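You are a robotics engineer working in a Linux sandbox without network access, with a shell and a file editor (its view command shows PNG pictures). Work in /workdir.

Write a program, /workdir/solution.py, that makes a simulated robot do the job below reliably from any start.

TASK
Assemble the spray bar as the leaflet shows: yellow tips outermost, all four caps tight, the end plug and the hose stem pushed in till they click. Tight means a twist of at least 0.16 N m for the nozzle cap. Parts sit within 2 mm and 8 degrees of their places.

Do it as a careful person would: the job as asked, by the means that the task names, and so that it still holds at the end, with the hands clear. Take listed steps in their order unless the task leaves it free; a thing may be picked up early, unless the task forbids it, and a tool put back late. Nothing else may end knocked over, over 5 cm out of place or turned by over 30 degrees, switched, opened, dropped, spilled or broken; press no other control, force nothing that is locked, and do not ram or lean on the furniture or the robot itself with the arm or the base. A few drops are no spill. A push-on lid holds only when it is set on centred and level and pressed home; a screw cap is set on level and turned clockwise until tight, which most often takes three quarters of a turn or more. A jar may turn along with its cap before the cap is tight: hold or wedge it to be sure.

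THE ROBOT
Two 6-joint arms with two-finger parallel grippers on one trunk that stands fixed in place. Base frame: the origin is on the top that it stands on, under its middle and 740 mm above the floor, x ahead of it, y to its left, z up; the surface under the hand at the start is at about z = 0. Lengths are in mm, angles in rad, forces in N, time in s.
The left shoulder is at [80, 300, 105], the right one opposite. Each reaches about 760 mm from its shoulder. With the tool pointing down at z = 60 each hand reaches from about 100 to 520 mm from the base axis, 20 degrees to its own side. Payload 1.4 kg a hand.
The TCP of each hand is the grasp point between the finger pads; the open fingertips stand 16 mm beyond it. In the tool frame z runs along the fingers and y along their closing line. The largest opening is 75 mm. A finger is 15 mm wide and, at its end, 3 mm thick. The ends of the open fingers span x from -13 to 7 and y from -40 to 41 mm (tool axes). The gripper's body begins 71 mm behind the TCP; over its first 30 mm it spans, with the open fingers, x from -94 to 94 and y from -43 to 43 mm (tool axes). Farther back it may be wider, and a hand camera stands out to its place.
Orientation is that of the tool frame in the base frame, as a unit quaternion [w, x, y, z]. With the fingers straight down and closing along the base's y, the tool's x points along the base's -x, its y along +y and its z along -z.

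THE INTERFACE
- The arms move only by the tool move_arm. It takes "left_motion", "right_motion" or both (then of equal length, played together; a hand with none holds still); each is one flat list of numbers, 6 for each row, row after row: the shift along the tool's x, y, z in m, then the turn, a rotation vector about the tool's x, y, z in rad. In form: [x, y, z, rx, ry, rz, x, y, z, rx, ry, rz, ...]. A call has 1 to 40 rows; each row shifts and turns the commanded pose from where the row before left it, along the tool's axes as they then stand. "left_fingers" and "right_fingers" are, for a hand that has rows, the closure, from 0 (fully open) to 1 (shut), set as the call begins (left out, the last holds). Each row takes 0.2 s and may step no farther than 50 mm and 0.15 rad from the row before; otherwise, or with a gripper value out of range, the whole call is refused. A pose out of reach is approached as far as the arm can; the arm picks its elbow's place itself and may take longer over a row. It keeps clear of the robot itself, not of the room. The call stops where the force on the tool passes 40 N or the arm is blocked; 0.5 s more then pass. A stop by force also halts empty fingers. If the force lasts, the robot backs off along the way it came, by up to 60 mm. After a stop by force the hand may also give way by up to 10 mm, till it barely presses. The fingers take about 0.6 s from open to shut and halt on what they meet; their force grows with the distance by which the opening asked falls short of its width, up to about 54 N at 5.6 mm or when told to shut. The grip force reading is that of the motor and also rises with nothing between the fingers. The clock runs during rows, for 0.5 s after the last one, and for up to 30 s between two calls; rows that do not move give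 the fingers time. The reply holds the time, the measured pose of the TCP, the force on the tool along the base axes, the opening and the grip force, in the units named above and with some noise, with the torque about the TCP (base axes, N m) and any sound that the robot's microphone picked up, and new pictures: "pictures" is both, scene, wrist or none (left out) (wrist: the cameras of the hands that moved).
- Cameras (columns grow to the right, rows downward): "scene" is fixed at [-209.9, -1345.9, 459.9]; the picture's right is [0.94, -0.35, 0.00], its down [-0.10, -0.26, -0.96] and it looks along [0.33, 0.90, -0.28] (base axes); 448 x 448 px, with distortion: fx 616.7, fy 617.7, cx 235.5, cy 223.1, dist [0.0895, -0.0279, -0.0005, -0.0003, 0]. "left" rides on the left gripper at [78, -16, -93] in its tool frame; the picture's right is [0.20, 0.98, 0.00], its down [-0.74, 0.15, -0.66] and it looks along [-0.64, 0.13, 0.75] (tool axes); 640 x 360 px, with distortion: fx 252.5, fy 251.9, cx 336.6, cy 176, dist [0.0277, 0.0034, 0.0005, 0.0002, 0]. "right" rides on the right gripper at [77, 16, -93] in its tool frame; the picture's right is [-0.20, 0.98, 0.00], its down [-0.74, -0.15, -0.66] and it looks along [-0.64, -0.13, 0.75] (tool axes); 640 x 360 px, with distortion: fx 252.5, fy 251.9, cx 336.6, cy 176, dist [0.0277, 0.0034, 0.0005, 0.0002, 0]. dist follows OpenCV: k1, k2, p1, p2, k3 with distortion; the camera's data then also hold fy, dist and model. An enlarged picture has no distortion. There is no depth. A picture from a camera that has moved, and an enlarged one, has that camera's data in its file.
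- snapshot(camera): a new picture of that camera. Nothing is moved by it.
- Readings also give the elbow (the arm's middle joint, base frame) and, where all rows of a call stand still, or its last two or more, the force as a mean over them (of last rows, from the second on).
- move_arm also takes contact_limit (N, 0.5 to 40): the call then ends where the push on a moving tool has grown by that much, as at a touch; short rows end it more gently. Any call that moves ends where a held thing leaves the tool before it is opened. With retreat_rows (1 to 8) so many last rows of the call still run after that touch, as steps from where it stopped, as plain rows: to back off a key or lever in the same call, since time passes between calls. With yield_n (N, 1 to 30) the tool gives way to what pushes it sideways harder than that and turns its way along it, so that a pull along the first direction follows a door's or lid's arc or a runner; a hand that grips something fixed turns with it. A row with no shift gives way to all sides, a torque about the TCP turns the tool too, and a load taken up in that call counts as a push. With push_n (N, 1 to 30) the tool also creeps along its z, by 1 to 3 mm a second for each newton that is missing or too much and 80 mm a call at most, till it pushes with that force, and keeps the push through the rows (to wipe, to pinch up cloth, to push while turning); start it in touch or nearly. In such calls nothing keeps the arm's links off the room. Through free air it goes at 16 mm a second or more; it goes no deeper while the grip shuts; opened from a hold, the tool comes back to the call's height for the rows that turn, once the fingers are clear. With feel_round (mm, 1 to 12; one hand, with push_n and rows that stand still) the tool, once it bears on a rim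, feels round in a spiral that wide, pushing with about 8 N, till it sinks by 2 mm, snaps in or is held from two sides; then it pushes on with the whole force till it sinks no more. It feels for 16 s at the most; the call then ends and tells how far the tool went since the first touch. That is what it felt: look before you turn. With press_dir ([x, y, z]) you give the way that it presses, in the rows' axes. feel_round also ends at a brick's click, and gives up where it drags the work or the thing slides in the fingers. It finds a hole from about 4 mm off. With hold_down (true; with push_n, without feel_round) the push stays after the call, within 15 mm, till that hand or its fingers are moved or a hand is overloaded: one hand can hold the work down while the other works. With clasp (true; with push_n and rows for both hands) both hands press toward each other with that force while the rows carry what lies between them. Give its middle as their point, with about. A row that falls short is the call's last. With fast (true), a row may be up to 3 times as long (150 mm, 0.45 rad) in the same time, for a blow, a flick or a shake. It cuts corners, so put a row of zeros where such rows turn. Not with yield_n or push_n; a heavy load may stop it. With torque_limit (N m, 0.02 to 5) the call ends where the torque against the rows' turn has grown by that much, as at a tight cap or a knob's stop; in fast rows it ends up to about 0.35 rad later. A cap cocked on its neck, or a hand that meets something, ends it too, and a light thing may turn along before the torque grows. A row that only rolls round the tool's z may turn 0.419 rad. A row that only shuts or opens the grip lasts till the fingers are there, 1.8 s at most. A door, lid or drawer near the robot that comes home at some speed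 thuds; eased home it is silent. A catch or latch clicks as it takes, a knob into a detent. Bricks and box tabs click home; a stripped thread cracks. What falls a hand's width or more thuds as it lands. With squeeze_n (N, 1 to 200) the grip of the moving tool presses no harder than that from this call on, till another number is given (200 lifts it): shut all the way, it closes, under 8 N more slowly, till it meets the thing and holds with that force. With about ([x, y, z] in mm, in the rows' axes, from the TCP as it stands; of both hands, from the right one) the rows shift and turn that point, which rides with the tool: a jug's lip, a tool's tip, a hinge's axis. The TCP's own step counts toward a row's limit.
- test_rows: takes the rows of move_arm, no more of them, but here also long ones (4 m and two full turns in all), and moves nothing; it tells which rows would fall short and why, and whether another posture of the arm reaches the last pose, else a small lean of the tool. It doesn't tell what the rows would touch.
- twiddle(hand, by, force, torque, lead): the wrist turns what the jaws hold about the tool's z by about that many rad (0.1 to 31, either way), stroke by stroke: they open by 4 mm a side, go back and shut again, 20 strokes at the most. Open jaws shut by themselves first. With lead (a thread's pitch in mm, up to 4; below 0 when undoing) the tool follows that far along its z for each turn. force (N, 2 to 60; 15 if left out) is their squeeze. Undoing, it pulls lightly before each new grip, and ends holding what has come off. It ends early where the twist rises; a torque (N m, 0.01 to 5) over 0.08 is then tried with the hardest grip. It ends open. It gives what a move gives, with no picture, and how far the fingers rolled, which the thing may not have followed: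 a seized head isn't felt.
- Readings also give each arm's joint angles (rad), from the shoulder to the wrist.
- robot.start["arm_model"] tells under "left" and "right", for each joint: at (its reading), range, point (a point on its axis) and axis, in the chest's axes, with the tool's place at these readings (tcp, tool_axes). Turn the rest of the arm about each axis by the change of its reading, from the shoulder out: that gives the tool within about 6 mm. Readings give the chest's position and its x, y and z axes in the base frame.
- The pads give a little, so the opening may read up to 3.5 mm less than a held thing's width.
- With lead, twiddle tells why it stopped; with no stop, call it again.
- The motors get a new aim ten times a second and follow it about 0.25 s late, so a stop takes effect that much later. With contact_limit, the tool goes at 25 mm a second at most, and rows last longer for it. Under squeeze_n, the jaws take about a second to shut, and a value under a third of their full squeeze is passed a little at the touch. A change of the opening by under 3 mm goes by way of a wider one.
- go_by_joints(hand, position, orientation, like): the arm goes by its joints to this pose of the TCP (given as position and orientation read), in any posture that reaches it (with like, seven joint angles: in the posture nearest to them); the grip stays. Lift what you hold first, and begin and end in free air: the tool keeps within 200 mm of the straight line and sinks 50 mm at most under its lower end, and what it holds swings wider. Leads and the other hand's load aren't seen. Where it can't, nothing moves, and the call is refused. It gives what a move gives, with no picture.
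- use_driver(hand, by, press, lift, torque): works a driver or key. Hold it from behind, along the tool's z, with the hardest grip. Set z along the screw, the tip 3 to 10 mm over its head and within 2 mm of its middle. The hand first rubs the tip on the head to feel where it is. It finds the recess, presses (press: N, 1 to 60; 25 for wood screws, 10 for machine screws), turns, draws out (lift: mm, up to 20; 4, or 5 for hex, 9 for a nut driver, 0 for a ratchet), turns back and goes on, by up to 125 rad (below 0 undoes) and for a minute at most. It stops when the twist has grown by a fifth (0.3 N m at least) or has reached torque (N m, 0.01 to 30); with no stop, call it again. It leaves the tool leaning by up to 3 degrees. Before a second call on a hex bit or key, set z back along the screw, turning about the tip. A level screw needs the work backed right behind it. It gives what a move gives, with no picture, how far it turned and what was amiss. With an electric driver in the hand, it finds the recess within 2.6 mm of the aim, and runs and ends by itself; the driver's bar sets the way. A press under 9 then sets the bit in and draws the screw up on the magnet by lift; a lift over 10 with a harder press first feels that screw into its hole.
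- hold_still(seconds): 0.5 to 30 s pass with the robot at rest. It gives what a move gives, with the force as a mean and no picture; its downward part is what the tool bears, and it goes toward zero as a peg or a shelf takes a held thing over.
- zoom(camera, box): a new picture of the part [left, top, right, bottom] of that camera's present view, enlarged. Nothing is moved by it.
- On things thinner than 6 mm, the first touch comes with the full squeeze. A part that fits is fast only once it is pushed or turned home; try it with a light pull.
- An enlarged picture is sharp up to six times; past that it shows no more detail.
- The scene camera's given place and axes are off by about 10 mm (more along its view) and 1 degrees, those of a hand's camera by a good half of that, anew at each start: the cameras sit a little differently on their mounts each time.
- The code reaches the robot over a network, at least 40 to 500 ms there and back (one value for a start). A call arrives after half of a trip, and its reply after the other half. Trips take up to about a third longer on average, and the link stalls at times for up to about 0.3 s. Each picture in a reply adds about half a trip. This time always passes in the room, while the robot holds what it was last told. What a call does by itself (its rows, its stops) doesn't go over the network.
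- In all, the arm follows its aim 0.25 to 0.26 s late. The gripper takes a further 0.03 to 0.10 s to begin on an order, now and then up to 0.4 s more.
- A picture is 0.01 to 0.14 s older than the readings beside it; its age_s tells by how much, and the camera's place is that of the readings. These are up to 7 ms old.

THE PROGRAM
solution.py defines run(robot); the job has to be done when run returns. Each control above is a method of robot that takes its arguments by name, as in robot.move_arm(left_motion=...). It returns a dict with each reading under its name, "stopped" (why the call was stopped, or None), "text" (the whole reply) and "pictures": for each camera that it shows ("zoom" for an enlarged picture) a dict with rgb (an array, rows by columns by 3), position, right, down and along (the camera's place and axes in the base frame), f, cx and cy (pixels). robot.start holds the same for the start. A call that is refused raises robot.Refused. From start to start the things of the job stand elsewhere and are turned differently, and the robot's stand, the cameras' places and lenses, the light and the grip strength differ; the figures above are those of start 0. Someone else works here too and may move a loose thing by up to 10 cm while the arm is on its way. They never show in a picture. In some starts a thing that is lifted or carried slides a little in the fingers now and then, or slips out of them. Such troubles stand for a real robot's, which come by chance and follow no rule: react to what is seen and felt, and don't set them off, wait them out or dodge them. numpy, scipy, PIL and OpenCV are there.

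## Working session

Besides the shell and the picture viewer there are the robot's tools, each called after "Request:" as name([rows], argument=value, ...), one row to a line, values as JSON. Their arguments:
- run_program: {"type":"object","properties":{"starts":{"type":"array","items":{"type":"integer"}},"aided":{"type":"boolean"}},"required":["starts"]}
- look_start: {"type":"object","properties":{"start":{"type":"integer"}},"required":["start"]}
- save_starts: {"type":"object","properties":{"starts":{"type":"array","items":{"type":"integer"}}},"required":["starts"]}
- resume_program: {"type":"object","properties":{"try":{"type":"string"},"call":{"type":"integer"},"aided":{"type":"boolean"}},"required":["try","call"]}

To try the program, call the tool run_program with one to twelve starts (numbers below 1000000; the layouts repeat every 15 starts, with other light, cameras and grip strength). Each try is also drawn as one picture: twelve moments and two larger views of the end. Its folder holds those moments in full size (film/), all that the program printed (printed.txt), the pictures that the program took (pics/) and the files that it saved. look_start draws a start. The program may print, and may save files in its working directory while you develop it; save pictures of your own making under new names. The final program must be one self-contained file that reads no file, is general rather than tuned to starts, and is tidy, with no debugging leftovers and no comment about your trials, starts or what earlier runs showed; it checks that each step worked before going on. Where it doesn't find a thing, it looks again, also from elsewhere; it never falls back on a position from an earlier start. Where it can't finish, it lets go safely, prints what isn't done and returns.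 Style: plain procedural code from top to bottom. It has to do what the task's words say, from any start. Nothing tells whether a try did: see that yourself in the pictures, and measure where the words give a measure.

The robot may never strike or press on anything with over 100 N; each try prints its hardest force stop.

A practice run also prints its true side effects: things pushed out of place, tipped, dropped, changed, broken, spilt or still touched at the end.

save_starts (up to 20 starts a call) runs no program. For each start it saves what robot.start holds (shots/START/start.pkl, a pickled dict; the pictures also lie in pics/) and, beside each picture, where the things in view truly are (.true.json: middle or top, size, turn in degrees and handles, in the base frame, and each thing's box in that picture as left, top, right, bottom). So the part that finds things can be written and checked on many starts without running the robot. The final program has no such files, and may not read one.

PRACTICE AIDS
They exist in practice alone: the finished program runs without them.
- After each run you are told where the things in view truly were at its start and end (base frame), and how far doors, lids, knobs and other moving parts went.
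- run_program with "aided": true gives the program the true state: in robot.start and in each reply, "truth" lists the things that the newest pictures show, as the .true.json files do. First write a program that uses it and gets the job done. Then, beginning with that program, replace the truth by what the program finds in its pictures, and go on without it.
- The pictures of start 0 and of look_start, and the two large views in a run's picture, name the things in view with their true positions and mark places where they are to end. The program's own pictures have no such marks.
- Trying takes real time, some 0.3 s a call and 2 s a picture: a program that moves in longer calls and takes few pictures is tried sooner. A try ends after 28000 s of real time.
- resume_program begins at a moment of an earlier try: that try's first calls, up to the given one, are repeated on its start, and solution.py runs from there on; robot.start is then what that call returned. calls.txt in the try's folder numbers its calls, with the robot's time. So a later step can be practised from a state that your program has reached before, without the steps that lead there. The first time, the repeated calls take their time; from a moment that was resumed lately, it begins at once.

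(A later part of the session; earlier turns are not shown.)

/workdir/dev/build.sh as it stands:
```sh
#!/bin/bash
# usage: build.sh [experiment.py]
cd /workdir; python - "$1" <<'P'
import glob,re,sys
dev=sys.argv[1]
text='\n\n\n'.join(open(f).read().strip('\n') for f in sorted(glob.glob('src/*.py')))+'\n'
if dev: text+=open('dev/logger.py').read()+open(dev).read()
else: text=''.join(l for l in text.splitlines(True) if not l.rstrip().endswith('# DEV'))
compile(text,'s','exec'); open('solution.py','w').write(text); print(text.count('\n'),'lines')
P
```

View /tmp/m.png

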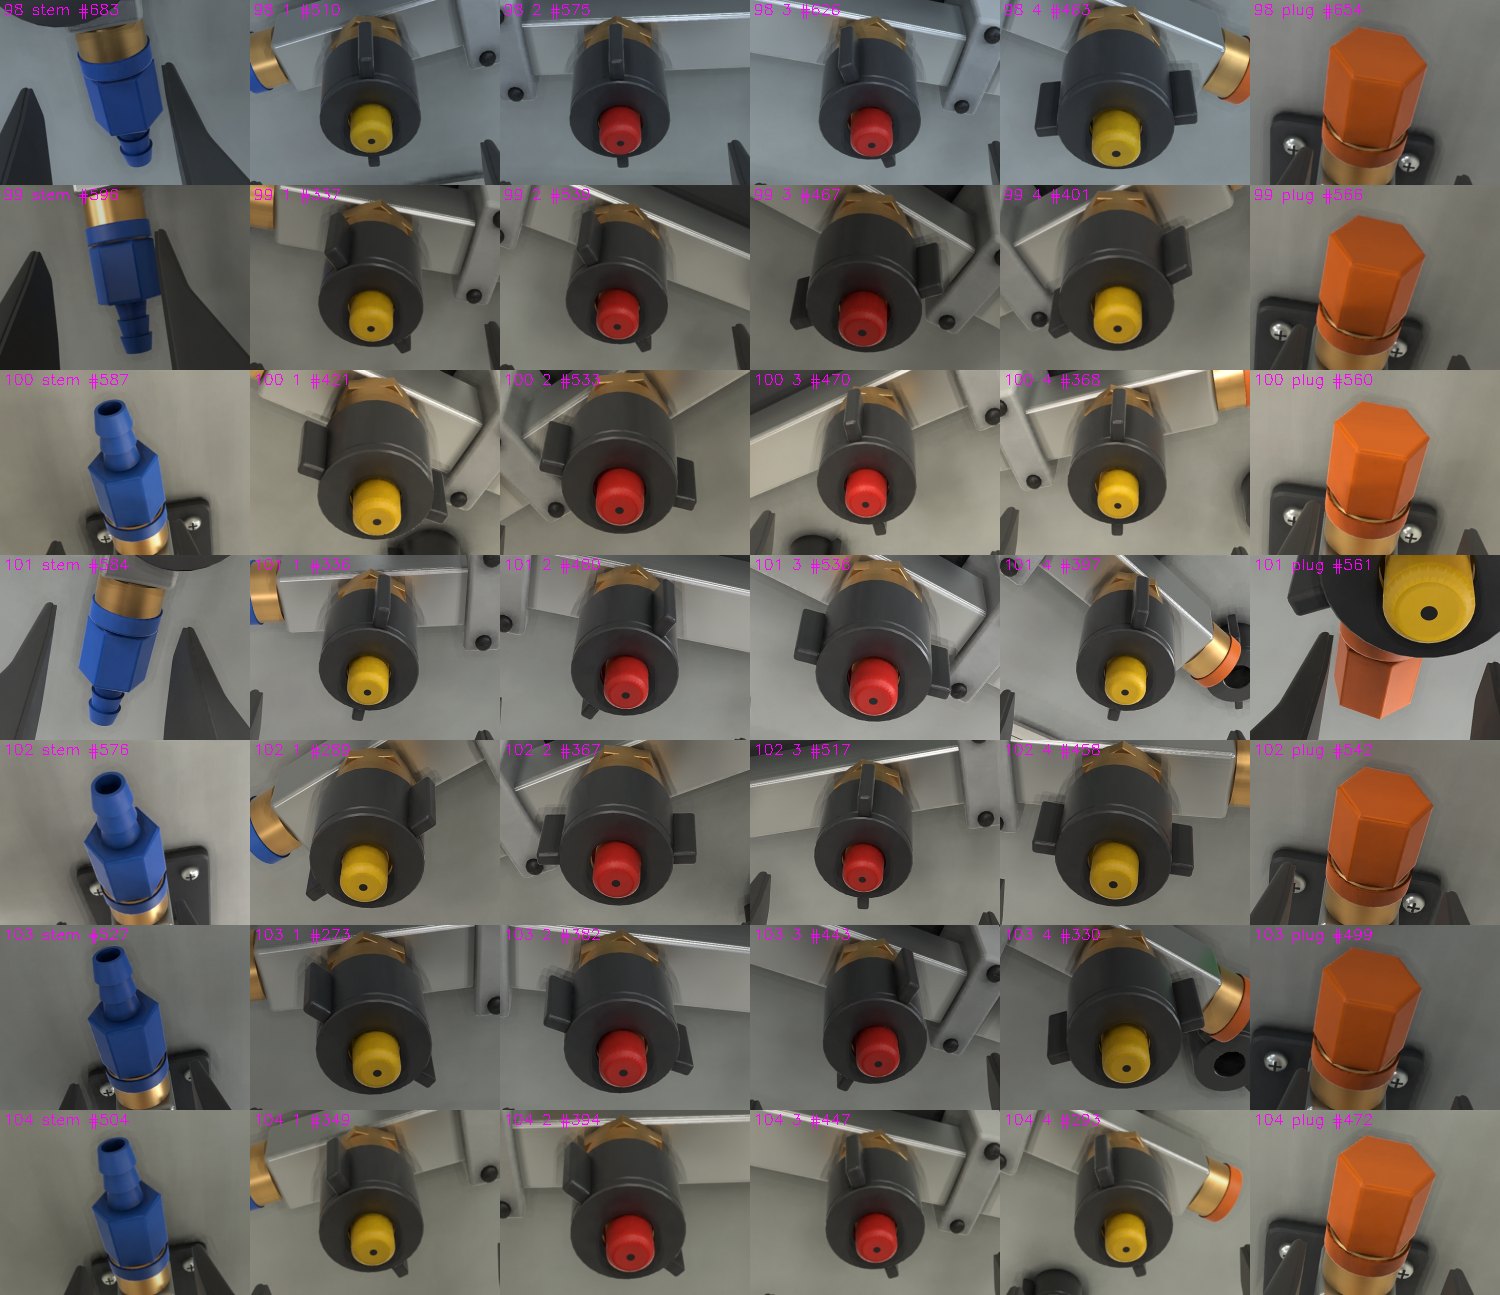

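```bash
cd /workdir; cat > dev/again.py <<'E'
import glob,json,cv2,numpy as np,sys
rows=[]
for d in sorted(sum([glob.glob('/workdir/runs/'+a) for a in sys.argv[1:]],[]),key=lambda d:int(d.split('start')[-1])):
    F=sorted(glob.glob(d+'/pics/*.png'),key=lambda f:int(f.split('/')[-1].split('_')[0]))
    kind=['z' if 'zoom' in f else 'w' for f in F]; runs=[]; 
    for i,k in enumerate(kind):
        if k=='w' and (i==0 or kind[i-1]=='z'): runs.append([i,0])
        if k=='w': runs[-1][1]+=1
    print(d.split('/')[-1],'zooms',kind.count('z'),'wide runs',[(F[i].split('/')[-1][:3],n) for i,n in runs])
    for i,n in runs[1:]:
        Z=[f for f in F[:i] if 'zoom' in f][-3:]; nxt=[f for f in F[i:] if 'zoom' in f][:2]
        row=[]
        for f in ([None]*3+Z)[-3:]+(nxt+[None]*2)[:2]:
            im=cv2.resize(cv2.imread(f),(300,169),interpolation=cv2.INTER_AREA) if f else np.zeros((169,300,3),np.uint8)
            if f: cv2.putText(im,d.split('start')[-1]+' #'+f.split('/')[-1][:3],(3,14),0,0.5,(255,0,255),1)
            row.append(im)
        rows.append(np.hstack(row))
if rows: cv2.imwrite('/tmp/m.png',np.vstack(rows))
E
python dev/again.py '033_*' '034_*'
```

```text
033_start90 zooms 154 wide runs [('000', 39), ('039', 36)]
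033_start91 zooms 162 wide runs [('000', 39), ('104', 36)]
033_start92 zooms 129 wide runs [('000', 39)]
033_start93 zooms 129 wide runs [('000', 39)]
033_start94 zooms 137 wide runs [('000', 39)]
033_start95 zooms 155 wide runs [('000', 39)]
033_start96 zooms 149 wide runs [('000', 39)]
033_start97 zooms 141 wide runs [('000', 39), ('193', 36)]
034_start98 zooms 152 wide runs [('000', 39), ('092', 36)]
034_start99 zooms 145 wide runs [('000', 39)]
034_start100 zooms 137 wide runs [('000', 39), ('078', 36)]
034_start101 zooms 131 wide runs [('000', 39), ('045', 36)]
034_start102 zooms 139 wide runs [('000', 39), ('382', 36)]
034_start103 zooms 131 wide runs [('000', 39), ('451', 36)]
034_start104 zooms 138 wide runs [('000', 39)]
```

View /tmp/m.png

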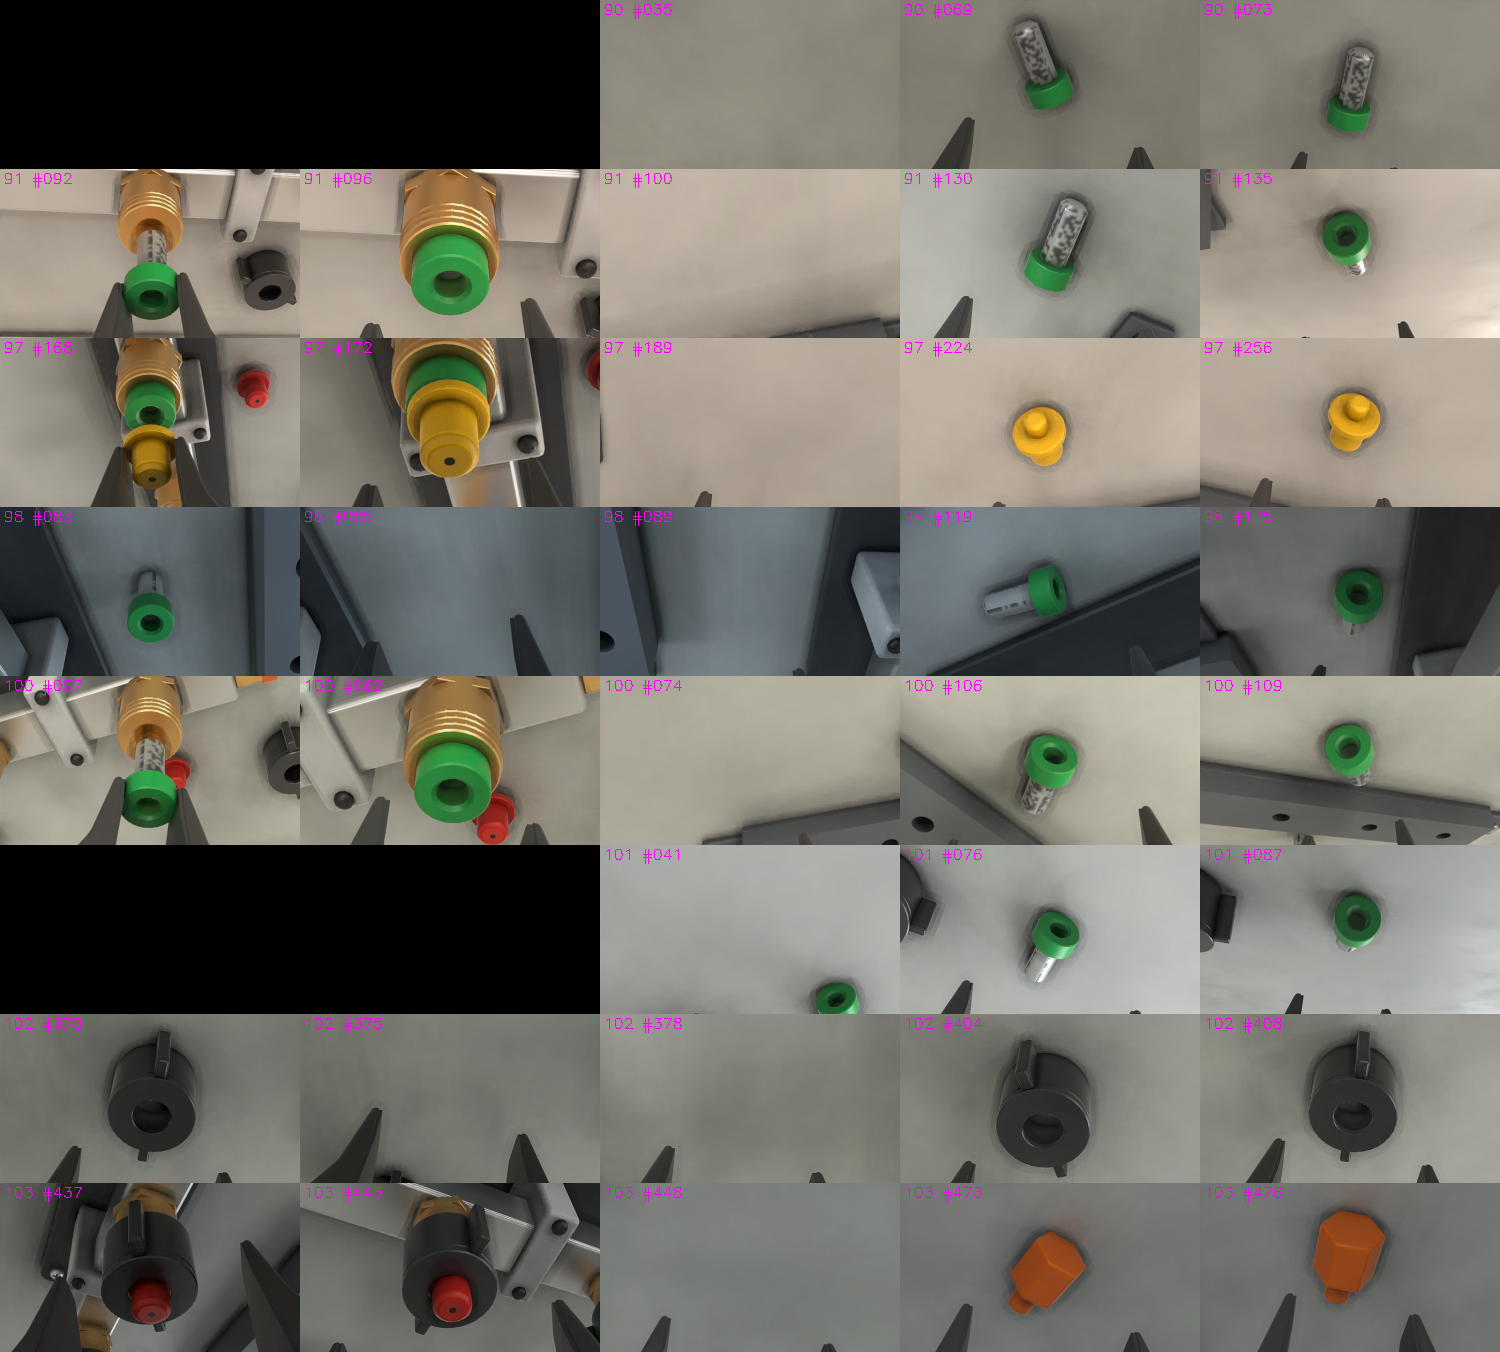

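```bash
cd /workdir; dev/build.sh dev/full.py
```

```text
2207 lines
```

Request:
run_program(starts=[105,106,107,108,109,110,111,112,113,114], aided=true)

```text
start 105: the program ran to its end; ended at 2042 s after 753 calls; force stops 0; side effects: none; picture: runs/035_start105/film.png
truly, at the start (base frame, mm): tip filter middle [416.0, 106.0, 15.0], turned 86.0 degrees; spray tip middle [258.0, -244.0, 8.0], turned 47.0 degrees; tip filter middle [301.0, -49.0, 15.0], turned -117.0 degrees; spray tip middle [276.0, -568.0, 11.0], turned 135.0 degrees; tip filter middle [432.0, -108.0, 15.0], turned -137.0 degrees; spray tip middle [368.0, -427.0, 11.0], turned 80.0 degrees; spray tip middle [259.0, -181.0, 11.0], turned 159.0 degrees; nozzle cap middle [301.0, 205.0, 11.0], turned 19.0 degrees; nozzle cap middle [163.0, -314.0, 11.0], turned 174.0 degrees; nozzle cap middle [180.0, -172.0, 11.0], turned 14.0 degrees; end plug middle [263.0, 126.0, 10.0], turned -76.0 degrees; hose stem middle [364.0, -552.0, 10.0], turned 170.0 degrees; spray bar leaflet middle [603.0, -139.0, 133.0], turned -86.0 degrees
truly, at the end (base frame, mm): spray tip middle [339.0, -327.0, 89.0], turned -147.0 degrees; spray tip middle [340.0, -249.0, 89.0], turned -109.0 degrees; spray tip middle [339.0, -171.0, 89.0], turned -107.0 degrees; spray tip middle [340.0, -93.0, 89.0], turned 159.0 degrees; nozzle cap middle [340.0, -93.0, 79.0], turned -46.0 degrees; nozzle cap middle [340.0, -171.0, 79.0], turned -151.0 degrees; nozzle cap middle [340.0, -327.0, 79.0], turned 0.0 degrees; nozzle cap middle [340.0, -249.0, 79.0], turned 43.0 degrees; end plug middle [340.0, -40.0, 40.0], turned 179.0 degrees; hose stem middle [340.0, -389.0, 40.0], turned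 0.0 degrees; blue ring nut middle [320.0, -890.0, 9.0], turned -90.0 degrees; clear strainer dome middle [230.0, -910.0, 29.0], turned -90.0 degrees; clogged screen middle [410.0, -890.0, 25.0], turned -90.0 degrees
The spray bar is assembled.

start 106: the program ran to its end; ended at 1184 s after 459 calls; force stops 0; side effects: none; picture: runs/035_start106/film.png
truly, at the start (base frame, mm): tip filter middle [73.0, 42.0, 15.0], turned 158.0 degrees; spray tip middle [197.0, -638.0, 11.0], turned 121.0 degrees; tip filter middle [148.0, -98.0, 15.0], turned 42.0 degrees; spray tip middle [119.0, -432.0, 11.0], turned 53.0 degrees; tip filter middle [167.0, -220.0, 15.0], turned 161.0 degrees; spray tip middle [435.0, -458.0, 11.0], turned -99.0 degrees; tip filter middle [137.0, 26.0, 15.0], turned 61.0 degrees; spray tip middle [148.0, -379.0, 11.0], turned 140.0 degrees; nozzle cap middle [264.0, -109.0, 11.0], turned 123.0 degrees; nozzle cap middle [420.0, -145.0, 11.0], turned -117.0 degrees; nozzle cap middle [433.0, -379.0, 11.0], turned -11.0 degrees; nozzle cap middle [396.0, -509.0, 11.0], turned 155.0 degrees; end plug middle [334.0, -21.0, 10.0], turned -111.0 degrees; hose stem middle [309.0, -577.0, 10.0], turned 139.0 degrees; spray bar leaflet middle [582.0, -248.0, 133.0], turned -88.0 degrees
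truly, at the end (base frame, mm): tip filter middle [340.0, -143.0, 69.0], turned 127.0 degrees; spray tip middle [340.0, -377.0, 89.0], turned 151.0 degrees; tip filter middle [340.0, -299.0, 69.0], turned 54.0 degrees; spray tip middle [340.0, -221.0, 89.0], turned -142.0 degrees; spray tip middle [340.0, -299.0, 89.0], turned -128.0 degrees; tip filter middle [340.0, -221.0, 69.0], turned -29.0 degrees; spray tip middle [340.0, -143.0, 89.0], turned 156.0 degrees; nozzle cap middle [340.0, -143.0, 79.0], turned 179.0 degrees; nozzle cap middle [340.0, -221.0, 79.0], turned -119.0 degrees; nozzle cap middle [340.0, -299.0, 79.0], turned -1.0 degrees; nozzle cap middle [340.0, -377.0, 79.0], turned 164.0 degrees; end plug middle [340.0, -90.0, 40.0], turned 180.0 degrees; hose stem middle [340.0, -439.0, 40.0], turned 3.0 degrees; spray bar leaflet middle [582.0, -248.0, 133.0], turned -88.0 degrees
The spray bar is assembled.

start 107: the program ran to its end; ended at 1375 s after 556 calls; force stops 0; side effects: none; picture: runs/035_start107/film.png
truly, at the start (base frame, mm): tip filter middle [286.0, 68.0, 15.0], turned 149.0 degrees; spray tip middle [338.0, -462.0, 11.0], turned 30.0 degrees; tip filter middle [167.0, -126.0, 15.0], turned 161.0 degrees; spray tip middle [151.0, -210.0, 11.0], turned -129.0 degrees; tip filter middle [368.0, 144.0, 15.0], turned -34.0 degrees; spray tip middle [138.0, -254.0, 11.0], turned -58.0 degrees; tip filter middle [270.0, -250.0, 15.0], turned -134.0 degrees; spray tip middle [280.0, -86.0, 11.0], turned -69.0 degrees; nozzle cap middle [71.0, -137.0, 11.0], turned -46.0 degrees; nozzle cap middle [275.0, -142.0, 11.0], turned 82.0 degrees; nozzle cap middle [269.0, -342.0, 11.0], turned 139.0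 degrees; end plug middle [403.0, 8.0, 10.0], turned -105.0 degrees; hose stem middle [332.0, -389.0, 10.0], turned 118.0 degrees; spray bar leaflet middle [566.0, -284.0, 133.0], turned -86.0 degrees
truly, at the end (base frame, mm): tip filter middle [340.0, -43.0, 69.0], turned 180.0 degrees; spray tip middle [340.0, -277.0, 89.0], turned -179.0 degrees; tip filter middle [340.0, -199.0, 69.0], turned 12.0 degrees; spray tip middle [340.0, -121.0, 89.0], turned -66.0 degrees; spray tip middle [340.0, -199.0, 89.0], turned -133.0 degrees; spray tip middle [340.0, -43.0, 89.0], turned -129.0 degrees; nozzle cap middle [340.0, -121.0, 79.0], turned 125.0 degrees; nozzle cap middle [340.0, -43.0, 79.0], turned 76.0 degrees; nozzle cap middle [340.0, -277.0, 79.0], turned 14.0 degrees; nozzle cap middle [340.0, -199.0, 79.0], turned -164.0 degrees; end plug middle [340.0, 10.0, 40.0], turned 180.0 degrees; hose stem middle [340.0, -339.0, 40.0], turned 0.0 degrees; blue ring nut middle [320.0, -840.0, 9.0], turned -90.0 degrees; clear strainer dome middle [230.0, -860.0, 29.0], turned -90.0 degrees; clogged screen middle [410.0, -840.0, 25.0], turned -90.0 degrees; spray bar leaflet middle [566.0, -284.0, 133.0], turned -86.0 degrees
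The spray bar is assembled.

start 108: the program ran to its end; ended at 1243 s after 496 calls; force stops 0; side effects: none; picture: runs/035_start108/film.png
truly, at the start (base frame, mm): tip filter middle [307.0, 187.0, 15.0], turned -111.0 degrees; spray tip middle [155.0, 0.0, 11.0], turned 143.0 degrees; tip filter middle [366.0, 112.0, 15.0], turned -59.0 degrees; tip filter middle [434.0, -47.0, 15.0], turned -170.0 degrees; spray tip middle [417.0, -137.0, 11.0], turned -57.0 degrees; tip filter middle [7.0, 184.0, 15.0], turned 146.0 degrees; spray tip middle [150.0, -393.0, 11.0], turned 140.0 degrees; nozzle cap middle [399.0, 166.0, 11.0], turned 71.0 degrees; nozzle cap middle [149.0, 138.0, 11.0], turned 148.0 degrees; nozzle cap middle [423.0, -244.0, 11.0], turned -74.0 degrees; nozzle cap middle [282.0, -52.0, 11.0], turned -47.0 degrees; end plug middle [305.0, 105.0, 10.0], turned -119.0 degrees; hose stem middle [323.0, -269.0, 10.0], turned 178.0 degrees; spray bar leaflet middle [589.0, -100.0, 133.0], turned -90.0 degrees
truly, at the end (base frame, mm): tip filter middle [340.0, 57.0, 69.0], turned -67.0 degrees; spray tip middle [340.0, 57.0, 89.0], turned -80.0 degrees; spray tip middle [340.0, -99.0, 89.0], turned 39.0 degrees; tip filter middle [340.0, -177.0, 69.0], turned 146.0 degrees; spray tip middle [340.0, -21.0, 89.0], turned -12.0 degrees; tip filter middle [340.0, -21.0, 69.0], turned 174.0 degrees; spray tip middle [340.0, -177.0, 89.0], turned -25.0 degrees; nozzle cap middle [340.0, 57.0, 79.0], turned 101.0 degrees; nozzle cap middle [340.0, -21.0, 79.0], turned 92.0 degrees; nozzle cap middle [340.0, -177.0, 79.0], turned 44.0 degrees; nozzle cap middle [340.0, -99.0, 79.0], turned -29.0 degrees; end plug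 middle [340.0, 110.0, 40.0], turned 0.0 degrees; hose stem middle [340.0, -239.0, 40.0], turned 0.0 degrees; clear strainer dome middle [230.0, -760.0, 29.0], turned -90.0 degrees; blue ring nut middle [320.0, -740.0, 9.0], turned -90.0 degrees; clogged screen middle [410.0, -740.0, 25.0], turned -90.0 degrees
The spray bar is assembled.

start 109: the program ran to its end; ended at 1134 s after 534 calls; force stops 0; side effects: none; picture: runs/035_start109/film.png
truly, at the start (base frame, mm): tip filter middle [31.0, 142.0, 15.0], turned 98.0 degrees; spray tip middle [305.0, -327.0, 11.0], turned -24.0 degrees; tip filter middle [182.0, 211.0, 15.0], turned -135.0 degrees; spray tip middle [377.0, -441.0, 11.0], turned -117.0 degrees; tip filter middle [457.0, -209.0, 15.0], turned 18.0 degrees; spray tip middle [449.0, -25.0, 11.0], turned -124.0 degrees; tip filter middle [81.0, -152.0, 15.0], turned 41.0 degrees; spray tip middle [404.0, -28.0, 11.0], turned -78.0 degrees; nozzle cap middle [253.0, 241.0, 11.0], turned 157.0 degrees; nozzle cap middle [103.0, -65.0, 11.0], turned -102.0 degrees; nozzle cap middle [383.0, -297.0, 11.0], turned -55.0 degrees; end plug middle [382.0, 258.0, 10.0], turned -97.0 degrees; hose stem middle [434.0, -331.0, 10.0], turned 142.0 degrees; spray bar leaflet middle [595.0, -92.0, 133.0], turned -87.0 degrees
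truly, at the end (base frame, mm): tip filter middle [340.0, -21.0, 69.0], turned -142.0 degrees; spray tip middle [340.0, -177.0, 89.0], turned 67.0 degrees; tip filter middle [340.0, 57.0, 69.0], turned 167.0 degrees; spray tip middle [340.0, -99.0, 89.0], turned 64.0 degrees; tip filter middle [340.0, -177.0, 69.0], turned -57.0 degrees; spray tip middle [340.0, -21.0, 89.0], turned 132.0 degrees; tip filter middle [340.0, -99.0, 69.0], turned 55.0 degrees; spray tip middle [340.0, 57.0, 89.0], turned -138.0 degrees; nozzle cap middle [340.0, 57.0, 79.0], turned 135.0 degrees; nozzle cap middle [340.0, -21.0, 79.0], turned -116.0 degrees; nozzle cap middle [340.0, -177.0, 79.0], turned 76.0 degrees; nozzle cap middle [340.0, -99.0, 79.0], turned -119.0 degrees; end plug middle [340.0, 110.0, 40.0], turned 179.0 degrees; hose stem middle [340.0, -239.0, 40.0], turned 180.0 degrees; clear strainer dome middle [230.0, -760.0, 29.0], turned -90.0 degrees; blue ring nut middle [320.0, -740.0, 9.0], turned -90.0 degrees
The spray bar is assembled.

start 110: the program ran to its end; ended at 1209 s after 523 calls; force stops 0; side effects: none; picture: runs/035_start110/film.png
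truly, at the start (base frame, mm): tip filter middle [283.0, -178.0, 15.0], turned 16.0 degrees; spray tip middle [466.0, -374.0, 11.0], turned 168.0 degrees; tip filter middle [301.0, 173.0, 15.0], turned -90.0 degrees; spray tip middle [188.0, -450.0, 11.0], turned 45.0 degrees; tip filter middle [142.0, 15.0, 15.0], turned -43.0 degrees; spray tip middle [75.0, -456.0, 11.0], turned 68.0 degrees; tip filter middle [160.0, -29.0, 15.0], turned 101.0 degrees; spray tip middle [421.0, -500.0, 11.0], turned -72.0 degrees; nozzle cap middle [234.0, 248.0, 11.0], turned -126.0 degrees; nozzle cap middle [452.0, -49.0, 11.0], turned 178.0 degrees; nozzle cap middle [379.0, -430.0, 11.0], turned -93.0 degrees; nozzle cap middle [440.0, -126.0, 11.0], turned 109.0 degrees; end plug middle [464.0, 121.0, 10.0], turned -116.0 degrees; hose stem middle [290.0, -477.0, 10.0], turned 118.0 degrees; spray bar leaflet middle [606.0, -246.0, 133.0], turned -88.0 degrees
truly, at the end (base frame, mm): spray tip middle [340.0, -43.0, 89.0], turned -147.0 degrees; spray tip middle [340.0, -121.0, 89.0], turned -180.0 degrees; spray tip middle [340.0, -199.0, 89.0], turned -111.0 degrees; spray tip middle [340.0, -277.0, 89.0], turned -88.0 degrees; nozzle cap middle [340.0, -43.0, 79.0], turned 139.0 degrees; nozzle cap middle [340.0, -121.0, 79.0], turned -119.0 degrees; nozzle cap middle [340.0, -277.0, 79.0], turned 44.0 degrees; nozzle cap middle [340.0, -199.0, 79.0], turned -149.0 degrees; end plug middle [340.0, 10.0, 40.0], turned 180.0 degrees; hose stem middle [340.0, -339.0, 40.0], turned 0.0 degrees; clear strainer dome middle [230.0, -860.0, 29.0], turned -90.0 degrees; clogged screen middle [410.0, -840.0, 25.0], turned -90.0 degrees
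The spray bar is assembled.

start 111: the program ran to its end; ended at 1107 s after 571 calls; force stops 0; side effects: none; picture: runs/035_start111/film.png
truly, at the start (base frame, mm): tip filter middle [419.0, -106.0, 15.0], turned 148.0 degrees; spray tip middle [204.0, -364.0, 11.0], turned 69.0 degrees; tip filter middle [150.0, 107.0, 15.0], turned 124.0 degrees; spray tip middle [406.0, 121.0, 11.0], turned -1.0 degrees; tip filter middle [460.0, 37.0, 15.0], turned -18.0 degrees; spray tip middle [277.0, -23.0, 11.0], turned -126.0 degrees; tip filter middle [111.0, 33.0, 15.0], turned 120.0 degrees; spray tip middle [128.0, -116.0, 11.0], turned -129.0 degrees; nozzle cap middle [418.0, 232.0, 11.0], turned -88.0 degrees; nozzle cap middle [37.0, 161.0, 11.0], turned -170.0 degrees; nozzle cap middle [271.0, -237.0, 11.0], turned -6.0 degrees; nozzle cap middle [126.0, -47.0, 11.0], turned -26.0 degrees; end plug middle [480.0, 319.0, 10.0], turned -128.0 degrees; hose stem middle [449.0, -228.0, 10.0], turned 169.0 degrees; spray bar leaflet middle [595.0, 68.0, 133.0], turned -91.0 degrees; clogged screen middle [410.0, -640.0, 25.0], turned -90.0 degrees
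truly, at the end (base frame, mm): tip filter middle [340.0, -77.0, 69.0], turned 178.0 degrees; spray tip middle [340.0, -77.0, 89.0], turned -125.0 degrees; tip filter middle [340.0, 157.0, 69.0], turned -102.0 degrees; spray tip middle [340.0, 79.0, 89.0], turned 60.0 degrees; tip filter middle [340.0, 1.0, 69.0], turned -5.0 degrees; spray tip middle [340.0, 1.0, 89.0], turned -20.0 degrees; tip filter middle [340.0, 79.0, 69.0], turned 165.0 degrees; spray tip middle [340.0, 157.0, 89.0], turned -99.0 degrees; nozzle cap middle [340.0, 157.0, 79.0], turned 149.0 degrees; nozzle cap middle [340.0, 79.0, 79.0], turned -165.0 degrees; nozzle cap middle [340.0, -77.0, 79.0], turned 24.0 degrees; nozzle cap middle [340.0, 1.0, 79.0], turned -89.0 degrees; end plug middle [340.0, 210.0, 40.0], turned 1.0 degrees; hose stem middle [340.0, -139.0, 40.0], turned 179.0 degrees; clear strainer dome middle [230.0, -660.0, 29.0], turned -90.0 degrees; blue ring nut middle [320.0, -640.0, 9.0], turned -90.0 degrees
The spray bar is assembled.

start 112: the program ran to its end; ended at 1162 s after 496 calls; force stops 0; side effects: none; picture: runs/035_start112/film.png
truly, at the start (base frame, mm): tip filter middle [463.0, -80.0, 15.0], turned -7.0 degrees; spray tip middle [430.0, -232.0, 11.0], turned 43.0 degrees; tip filter middle [274.0, -59.0, 15.0], turned -130.0 degrees; spray tip middle [248.0, 107.0, 11.0], turned 116.0 degrees; tip filter middle [127.0, -110.0, 15.0], turned -11.0 degrees; spray tip middle [293.0, -123.0, 11.0], turned -55.0 degrees; tip filter middle [122.0, 49.0, 15.0], turned -163.0 degrees; spray tip middle [61.0, -151.0, 11.0], turned 108.0 degrees; nozzle cap middle [462.0, 285.0, 11.0], turned -74.0 degrees; nozzle cap middle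 [163.0, -37.0, 11.0], turned 130.0 degrees; nozzle cap middle [510.0, -412.0, 11.0], turned 69.0 degrees; end plug middle [242.0, 258.0, 10.0], turned -88.0 degrees; hose stem middle [510.0, -279.0, 10.0], turned 162.0 degrees; spray bar leaflet middle [610.0, -17.0, 133.0], turned -92.0 degrees
truly, at the end (base frame, mm): tip filter middle [340.0, -21.0, 69.0], turned -174.0 degrees; spray tip middle [340.0, -177.0, 89.0], turned -166.0 degrees; tip filter middle [340.0, -177.0, 69.0], turned 139.0 degrees; spray tip middle [340.0, -21.0, 89.0], turned 89.0 degrees; tip filter middle [340.0, -99.0, 69.0], turned -11.0 degrees; spray tip middle [340.0, -99.0, 89.0], turned 65.0 degrees; tip filter middle [340.0, 57.0, 69.0], turned -133.0 degrees; spray tip middle [340.0, 57.0, 89.0], turned 47.0 degrees; nozzle cap middle [340.0, 57.0, 79.0], turned -31.0 degrees; nozzle cap middle [340.0, -21.0, 79.0], turned 144.0 degrees; nozzle cap middle [340.0, -99.0, 79.0], turned 104.0 degrees; nozzle cap middle [340.0, -177.0, 79.0], turned 73.0 degrees; end plug middle [340.0, 110.0, 40.0], turned 179.0 degrees; hose stem middle [340.0, -239.0, 40.0], turned 180.0 degrees; clear strainer dome middle [230.0, -760.0, 29.0], turned -90.0 degrees; blue ring nut middle [320.0, -740.0, 9.0], turned -90.0 degrees
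The spray bar is assembled.

start 113: the program ran to its end; ended at 1666 s after 727 calls; force stops 0; side effects: none; picture: runs/035_start113/film.png
truly, at the start (base frame, mm): tip filter middle [184.0, -193.0, 7.0], turned 115.0 degrees; spray tip middle [149.0, -383.0, 8.0], turned 88.0 degrees; tip filter middle [382.0, 28.0, 15.0], turned 156.0 degrees; spray tip middle [135.0, -60.0, 11.0], turned -100.0 degrees; tip filter middle [278.0, -143.0, 15.0], turned -84.0 degrees; spray tip middle [415.0, -98.0, 11.0], turned 131.0 degrees; tip filter middle [380.0, -352.0, 15.0], turned 16.0 degrees; spray tip middle [405.0, -230.0, 11.0], turned -157.0 degrees; nozzle cap middle [520.0, 98.0, 11.0], turned -179.0 degrees; nozzle cap middle [287.0, -13.0, 11.0], turned -161.0 degrees; nozzle cap middle [348.0, -463.0, 11.0], turned 77.0 degrees; nozzle cap middle [45.0, -450.0, 11.0], turned 123.0 degrees; end plug middle [268.0, 127.0, 10.0], turned -92.0 degrees; hose stem middle [292.0, -549.0, 10.0], turned 166.0 degrees; spray bar leaflet middle [581.0, -223.0, 133.0], turned -96.0 degrees
truly, at the end (base frame, mm): spray tip middle [340.0, -93.0, 89.0], turned 159.0 degrees; spray tip middle [340.0, -171.0, 89.0], turned -160.0 degrees; spray tip middle [340.0, -249.0, 89.0], turned -154.0 degrees; spray tip middle [340.0, -327.0, 89.0], turned -67.0 degrees; nozzle cap middle [340.0, -93.0, 79.0], turned 150.0 degrees; nozzle cap middle [340.0, -171.0, 79.0], turned -148.0 degrees; nozzle cap middle [340.0, -327.0, 79.0], turned -179.0 degrees; nozzle cap middle [340.0, -249.0, 79.0], turned -135.0 degrees; end plug middle [340.0, -40.0, 40.0], turned 180.0 degrees; hose stem middle [340.0, -389.0, 40.0], turned 169.0 degrees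; clear strainer dome middle [230.0, -910.0, 29.0], turned -90.0 degrees; clogged screen middle [410.0, -890.0, 25.0], turned -90.0 degrees
The spray bar is assembled.

start 114: the program ran to its end; ended at 1567 s after 1647 calls; force stops 0; side effects: none; picture: runs/035_start114/film.png
truly, at the start (base frame, mm): tip filter middle [296.0, 340.0, 15.0], turned 38.0 degrees; spray tip middle [311.0, -222.0, 11.0], turned -155.0 degrees; tip filter middle [278.0, 49.0, 15.0], turned -75.0 degrees; spray tip middle [291.0, 114.0, 11.0], turned 89.0 degrees; tip filter middle [117.0, -112.0, 15.0], turned 105.0 degrees; spray tip middle [129.0, -377.0, 11.0], turned 17.0 degrees; tip filter middle [417.0, 165.0, 15.0], turned 38.0 degrees; spray tip middle [379.0, -335.0, 11.0], turned -128.0 degrees; nozzle cap middle [216.0, 242.0, 11.0], turned 22.0 degrees; nozzle cap middle [395.0, 112.0, 11.0], turned 81.0 degrees; nozzle cap middle [158.0, -452.0, 11.0], turned 18.0 degrees; nozzle cap middle [115.0, -39.0, 11.0], turned -108.0 degrees; end plug middle [303.0, 192.0, 10.0], turned -124.0 degrees; hose stem middle [360.0, -251.0, 10.0], turned 119.0 degrees; spray bar leaflet middle [595.0, 48.0, 133.0], turned -87.0 degrees
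truly, at the end (base frame, mm): tip filter middle [340.0, 57.0, 69.0], turned -24.0 degrees; spray tip middle [334.0, 120.0, 8.0], turned 24.0 degrees; tip filter middle [340.0, -99.0, 69.0], turned 149.0 degrees; spray tip middle [291.0, 114.0, 11.0], turned 89.0 degrees; tip filter middle [340.0, -21.0, 69.0], turned 99.0 degrees; spray tip middle [340.0, -176.0, 89.0], turned -23.0 degrees; nozzle cap middle [216.0, 242.0, 11.0], turned 22.0 degrees; nozzle cap middle [395.0, 112.0, 11.0], turned 81.0 degrees; nozzle cap middle [115.0, -39.0, 11.0], turned -108.0 degrees; end plug middle [303.0, 192.0, 10.0], turned -124.0 degrees; hose stem middle [360.0, -251.0, 10.0], turned 119.0 degrees; clear strainer dome middle [230.0, -760.0, 29.0], turned -90.0 degrees; blue ring nut middle [320.0, -740.0, 9.0], turned -90.0 degrees; clogged screen middle [410.0, -740.0, 25.0], turned -90.0 degrees
Not done: no yellow tip at socket 4; no red tip at socket 2; no red tip at socket 3; no black cap at socket 1; no black cap at socket 2; no black cap at socket 3; no black cap at socket 4; no orange plug; no blue stem
```

```bash
cd /workdir; grep -n "PLAN yellow" runs/035_start114/notes.txt | head -3; awk '/PLAN yellow/{f=1} f' runs/035_start114/notes.txt | grep -v "^[0-9]* \(green\|red\|black\|orange\|blue\) [0-9]" | cut -c1-200 | head -90
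```

```text
73:118 PLAN yellow [ 377.4 -337.6    0. ] [0. 0. 1.] (2.0, 'right', 5.5, 0.15, 0, array([ 339.3, -179.8,   78. ])) 1.8
88:140 PLAN yellow [ 309.7 -224.6    0. ] [0. 0. 1.] (4.5, 'right', 0.26, 0.6, 3, array([340.5,  54.2,  78. ])) 1.4
122:180 PLAN yellow [409.5 180.5   0.9] [0. 0. 1.] (1.9, 'left', 1.05, 0.15, 3, array([340.5,  54.2,  78. ])) 1.5
118 PLAN yellow [ 377.4 -337.6    0. ] [0. 0. 1.] (2.0, 'right', 5.5, 0.15, 0, array([ 339.3, -179.8,   78. ])) 1.8
121  examined (array([ 378.9, -336.9,    0.6]), array([0., 0., 1.]), 1.0) [('ay tip', [379, -335, 11], 0)]
123   pick miss [1.6 0.5 2.7]
125   pick miss [-2.5 -0.2 -1.6]
127   pick miss [ 0.7 -0.7  0.6]
129   at grip [ 0.9 -0.7 -1. ]
130   gripped 10.8 26.2 [-1.   0.  13.4]
134   held [ 0.2 -0.4 -0.4] [-0.   0.  -2.3] 1.0 27
134   goal [ 339.6 -177.4   78.3] 0.99 70 26
134   aside [-0.7 -2.9  0. ] gap 20.4 askew 0.2 facing 0.81
136   held [ 0.2  0.1 -0.5] [ 0.1 -0.5 -1.7] 1.0 27
136   goal [ 340.  -177.7   78.4] 1.0 52 1
136   aside [-0.5 -0.4  0. ] gap 5.8 askew 0.9 facing 0.78
137   set in 0.8 [  0.4  -0.1 -11. ] [1.9, 0.4, 3.2]
140   seated True [-0.3 -0.1  0.5] [('filter', [340, -177, 69], 0), ('ay tip', [340, -176, 89], 0)]
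140 PLAN yellow [ 309.7 -224.6    0. ] [0. 0. 1.] (4.5, 'right', 0.26, 0.6, 3, array([340.5,  54.2,  78. ])) 1.4
143  examined (array([ 311. , -222.9,    0.9]), array([0., 0., 1.]), 1.0) [('ay tip', [311, -222, 11], 0)]
145   pick miss [-0.4 -0.1 -0.9]
147   at grip [ 1.2 -0.1 -0.1]
148   gripped 10.6 29.5 [ 1.2 -0.  13.6]
152   held [-1.2 -0.5  0. ] [ 0.1  0.7 -0.3] 1.0 31
152   goal [341.4  56.9  77.8] 0.96 67 26
152   aside [ 0.1 -3.   0. ] gap 23.9 askew 0.2 facing 0.55
154   held [-0.  0.  0.] [ 0.  -0.2 -0.2] 1.0 32
154   goal [341.7  57.2  78. ] 0.97 61 1
154   aside [ 1.1 -1.2  0. ] gap 4.8 askew 0.3 facing 0.47
156   held [ 0.2  0.  -0.2] [0.1 0.5 0.2] 1.0 31
156   goal [341.6  57.   78.3] 0.97 59 1
156   aside [-0.4 -0.3  0. ] gap 2.6 askew 0.6 facing 0.46
157   set in 5.2 [ 0.2  1.7 -3.3] [2.2, 1.1, 4.0]
160   held [-0.2 -0.1  0.2] [-0.1 -0.4 -0.7] 1.0 32
160   goal [341.6  57.3  78.2] 0.97 59 1
160   aside [-0.2  0.6  0. ] gap 4.1 askew 0.4 facing 0.47
161   set in 4.4 [ 0.4  0.7 -5.7] [0.8, 1.0, 1.7]
164   held [-0.1 -0.   0.1] [ 0.  -0.2  0.5] 1.0 32
164   goal [341.7  57.5  78. ] 0.91 65 1
164   aside [-1.5 -1.3  0. ] gap 7.3 askew 0.1 facing 0.48
166   held [ 0.1 -0.  -0.1] [-0.1 -0.1  0.4] 1.0 31
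166   goal [341.3  57.6  77.9] 0.93 65 1
166   aside [1.2 0.2 0. ] gap 9.9 askew 0.3 facing 0.5
168   held [-0.  0.  0.] [ 0.   0.  -0.2] 1.0 31
168   goal [341.6  57.1  78.1] 0.9 59 1
168   aside [-0.3  1.   0. ] gap 4.5 askew 0.2 facing 0.47
170   held [-0.  0.  0.] [ 0.   0.  -0.9] 1.0 33
170   goal [341.3  57.4  78.2] 0.89 55 1
170   aside [ 0.  -1.2  0. ] gap 4.3 askew 0.2 facing 0.47
171   set in 4.4 [-0.6  0.7 -5.9] [0.5, -0.4, 3.5]
173 MISS
180 laid down [409.5 180.5   0.9] [0. 0. 1.]
180 PLAN yellow [409.5 180.5   0.9] [0. 0. 1.] (1.9, 'left', 1.05, 0.15, 3, array([340.5,  54.2,  78. ])) 1.5
184  examined (array([408.9, 180.5,  -1.8]), array([ 0., -0.,  1.]), 1.0) [('ay tip', [408, 182, 11], 0)]
184 PLAN yellow [408.9 180.5  -1.8] [ 0. -0.  1.] (1.9, 'left', 6.02, 0.15, 3, array([340.5,  54.2,  78. ])) 1.6
187  examined None []
187 MISS
187 LOST None
208 yellow 1 [(array([333., 117.,   8.]), 10)]
208 PLAN yellow [333.3 117.1   0. ] [0. 0. 1.] (3.9, 'left', 4.97, 0.6, 3, array([340.5,  54.2,  78. ])) 1.8
211  examined (array([343. , 121.7,   9.7]), array([-0.7, -0.6, -0.2]), 1.0) [('ay tip', [334, 120, 8], 104)]
289 PLAN yellow [343.  121.7   9.7] [-0.7 -0.6 -0.2] None 39.3
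292  examined (array([342.4, 122.5,   9.2]), array([-0.7, -0.6, -0.2]), 1.0) [('ay tip', [334, 120, 8], 104)]
365 PLAN yellow [342.4 122.5   9.2] [-0.7 -0.6 -0.2] None 31.5
368  examined (array([342.6, 122.3,   9.2]), array([-0.7, -0.6, -0.2]), 1.0) [('ay tip', [334, 120, 8], 104)]
436 PLAN yellow [342.6 122.3   9.2] [-0.7 -0.6 -0.2] None 30.9
439  examined (array([342.3, 122.5,   9.3]), array([-0.7, -0.6, -0.2]), 1.0) [('ay tip', [334, 120, 8], 104)]
507 PLAN yellow [342.3 122.5   9.3] [-0.7 -0.6 -0.2] None 32.7
510  examined (array([342.5, 122.6,   9.4]), array([-0.7, -0.6, -0.2]), 1.0) [('ay tip', [334, 120, 8], 104)]
578 PLAN yellow [342.5 122.6   9.4] [-0.7 -0.6 -0.2] None 31.5
581  examined (array([342.5, 122.6,   9.4]), array([-0.7, -0.6, -0.2]), 1.0) [('ay tip', [334, 120, 8], 104)]
649 PLAN yellow [342.5 122.6   9.4] [-0.7 -0.6 -0.2] None 31.7
652  examined (array([342.7, 122.6,   9.1]), array([-0.7, -0.6, -0.2]), 1.0) [('ay tip', [334, 120, 8], 104)]
720 PLAN yellow [342.7 122.6   9.1] [-0.7 -0.6 -0.2] None 30.6
723  examined (array([342.5, 122.2,   9.3]), array([-0.7, -0.6, -0.2]), 1.0) [('ay tip', [334, 120, 8], 104)]
791 PLAN yellow [342.5 122.2   9.3] [-0.7 -0.6 -0.2] None 29.9
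794  examined (array([342.3, 122.5,   9.3]), array([-0.7, -0.6, -0.2]), 1.0) [('ay tip', [334, 120, 8], 104)]
862 PLAN yellow [342.3 122.5   9.3] [-0.7 -0.6 -0.2] None 32.3
865  examined (array([342.6, 122.4,   9.3]), array([-0.7, -0.6, -0.2]), 1.0) [('ay tip', [334, 120, 8], 104)]
933 PLAN yellow [342.6 122.4   9.3] [-0.7 -0.6 -0.2] None 31.2
936  examined (array([342.6, 122.3,   9.2]), array([-0.7, -0.6, -0.2]), 1.0) [('ay tip', [334, 120, 8], 104)]
1004 PLAN yellow [342.6 122.3   9.2] [-0.7 -0.6 -0.2] None 31.7
1007  examined (array([342.3, 122.2,   9.2]), array([-0.7, -0.6, -0.2]), 1.0) [('ay tip', [334, 120, 8], 104)]
1075 PLAN yellow [342.3 122.2   9.2] [-0.7 -0.6 -0.2] None 31.3
1078  examined (array([342.6, 122.3,   9.2]), array([-0.7, -0.6, -0.2]), 1.0) [('ay tip', [334, 120, 8], 104)]
1146 PLAN yellow [342.6 122.3   9.2] [-0.7 -0.6 -0.2] None 32.3
1149  examined (array([342.6, 122.4,   9.3]), array([-0.7, -0.6, -0.2]), 1.0) [('ay tip', [334, 120, 8], 104)]
1217 PLAN yellow [342.6 122.4   9.3] [-0.7 -0.6 -0.2] None 28.8
1220  examined (array([342.3, 122.6,   9.3]), array([-0.7, -0.6, -0.2]), 1.0) [('ay tip', [334, 120, 8], 104)]
1288 PLAN yellow [342.3 122.6   9.3] [-0.7 -0.6 -0.2] None 29.1
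1291  examined (array([342.5, 122.6,   9.6]), array([-0.7, -0.6, -0.2]), 1.0) [('ay tip', [334, 120, 8], 104)]
1359 PLAN yellow [342.5 122.6   9.6] [-0.7 -0.6 -0.2] None 29.0
1362  examined (array([342.4, 122.5,   9.3]), array([-0.7, -0.6, -0.2]), 1.0) [('ay tip', [334, 120, 8], 104)]
```

```bash
cd /workdir; N=12 python dev/d.py '035_start105' '035_start113' | cut -c1-200; cat dev/d.py; cat dev/m.py
```

```text
===== 035_start105
100 PLAN yellow [259.6 -242.4 11.3] [1. 0.1 -0.2] (7.1,'right',0.0,2.17,None,[450. ,-249.8,10.6]) 2.9
103 examined ([260. ,-241.9,11.],[1. ,0.1,-0.2],1.0) [('ay tip',[258,-244,8],104)]
115 laid down [450.4 -250.1 11.4] [0. -1. -0.2]
199 PLAN black [305.8 205.6 -0.2] [0. -0. 1.] (3.4,'left',0.0,0.45,3,[349.3,-89.5,73.5]) 2.2
202 examined ([308.9,208.5,0.4],[0,0,1.],0.95) [('le cap',[301,205,11],0)]
217 >> ['left hand out of reach,approached as far as the arm can: row 6 (row 6: joint 4 at its end (1 is at the shoulder); short by 6.0 mm']
247 PLAN black [174.3 -312.5 0.] [0. 0. 1.] (4.4,'right',5.24,0.0,0,[351.4,-323.5,73.5]) 2.1
250 REFUSED [174.3 -312.5 64.] [-0.4 -0.5 2.6 1. 1.6 0.7]
251 PLAN black [174.3 -312.5 0.] [0. 0. 1.] (5.4,'right',5.24,-0.2,1,[350.7,-245.5,73.5]) 1.5
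254 examined ([174.4,-311.5,2.1],[0,-0,1.],0.61) [('le cap',[163,-314,11],0)]
254 MISS
254 LOST None
... 34 more
===== 035_start113
123 PLAN green [192.6 -180.4 5.9] [-0.6 -0.8 0.2] (3.0,'left',0.26,1.75,None,[157.2,92.6,5.1]) 32.0
127 examined ([191.9,-185. ,11.7],[-0.6,-0.8,0.2],0.79) [('filter',[184,-193,7],81)]
141 laid down [156.5 93.1 6.3] [0.9 0.5 0.2]
141 PLAN green [156.5 93.1 6.3] [0.9 0.5 0.2] (1.3,'left',3.14,-0.86,None,[170,100,-0.]) 0.8
144 examined ([154.4,93.1,6.5],[0.9,0.5,0.2],1.0) [('filter',[171,100,7],81)]
152 MISS
159 laid down [155.9 93. 8.3] [0.9 0.5 0.2]
159 PLAN green [155.9 93. 8.3] [0.9 0.5 0.2] (6.5,'left',2.62,0.83,None,[130,20,-0.]) 2.0
162 PLAN green [152.8 95.8 6.] [0.8 0.6 0.2] (3.2,'left',3.14,-0.72,None,[170,100,-0.]) 2.0
165 examined ([150.3,96.6,7.3],[0.8,0.6,0.1],1.0) [('filter',[166,106,7],81)]
178 laid down [169.8 100.7 1.3] [-0. 0. 1.]
222 PLAN yellow [136.8 -382.8 12.8] [1. 0.1 -0.3] (8.8,'right',0.26,1.97,None,[281.2,54.9,10.6]) 11.1
... 19 more
import sys,glob,re
for a in sys.argv[1:]:
  for d in sorted(glob.glob('/workdir/runs/'+a)):
    print('=====',d.split('/')[-1]); N=open(d+'/notes.txt').read().split('\n'); plan=None; ex=None; out=[]
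    for l in N:
        l=re.sub(r'array\(|\s+(?=\])|(?<=\[)\s+','',l); l=re.sub(r'\s+',' ',l).replace('])',']').replace('., ',',').replace(', ',',')
        odd=False
        if 'PLAN' in l: plan=l; ex=None; odd=bool(re.search(r",None,|\((9|\d\d)\.\d,'",l)); 
        if 'examined' in l: ex=l
        if re.search('MISS|LOST|NOT|laid|left the|thud|pop|crack|blocked|force on|reach|cap done False|regrip False|seated False|Refus|REFUSED|WARN',l): odd=True
        m=re.search(r'set in (\S+)',l)
        if m and float(m.group(1))>3: odd=True
        m=re.search(r' held \[(.*?)\] \[(.*?)\] (\S+)',l)
        if m and (max(abs(float(x)) for x in m.group(1).split())>3 or max(abs(float(x)) for x in m.group(2).split()[:2])>4 or float(m.group(3))<0.6): odd=True
        if 'press 14' in l: odd=True
        if odd:
            if plan and plan!=l: out.append(plan)
            if ex: out.append(ex)
            plan=ex=None; out.append(l)
    lim=int(__import__('os').environ.get('N',40))
    print('\n'.join(x[:170] for x in out[:lim]))
    if len(out)>lim: print('...',len(out)-lim,'more')
import sys,glob,cv2,numpy as np
# m.py cols run:sel,sel run:sel ...   (sel = call number, call range a-b, or name; 'n.name' for both)
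n=int(sys.argv[1]); sel=[]
for arg in sys.argv[2:]:
    run,what=arg.split(':'); fs=sorted(glob.glob(glob.glob('/workdir/runs/'+run)[0]+'/dbg_*.jpg'))
    for a in what.split(','):
        num,_,name=a.partition('.') if a[0].isdigit() else ('0-9999','',a)
        lo,_,hi=num.partition('-')
        sel+=[f for f in fs if int(lo)<=int(f.split('dbg_')[1].split('_')[1])<=int(hi or lo) and name in f.split('dbg_')[1]]
w=min(1500//n,500); h=w*9//16
ims=[cv2.resize(cv2.imread(f),(w,h),interpolation=cv2.INTER_AREA) for f in sel]
while len(ims)%n: ims.append(np.zeros((h,w,3),np.uint8))
cv2.imwrite('/tmp/m.png',np.vstack([np.hstack(ims[i:i+n]) for i in range(0,len(ims),n)])); print(len(sel))
```

```bash
cd /workdir; python dev/m.py 3 035_start114:156.goal,160.goal,170.goal,184,187,211,292,368,439
```

```text
9
```

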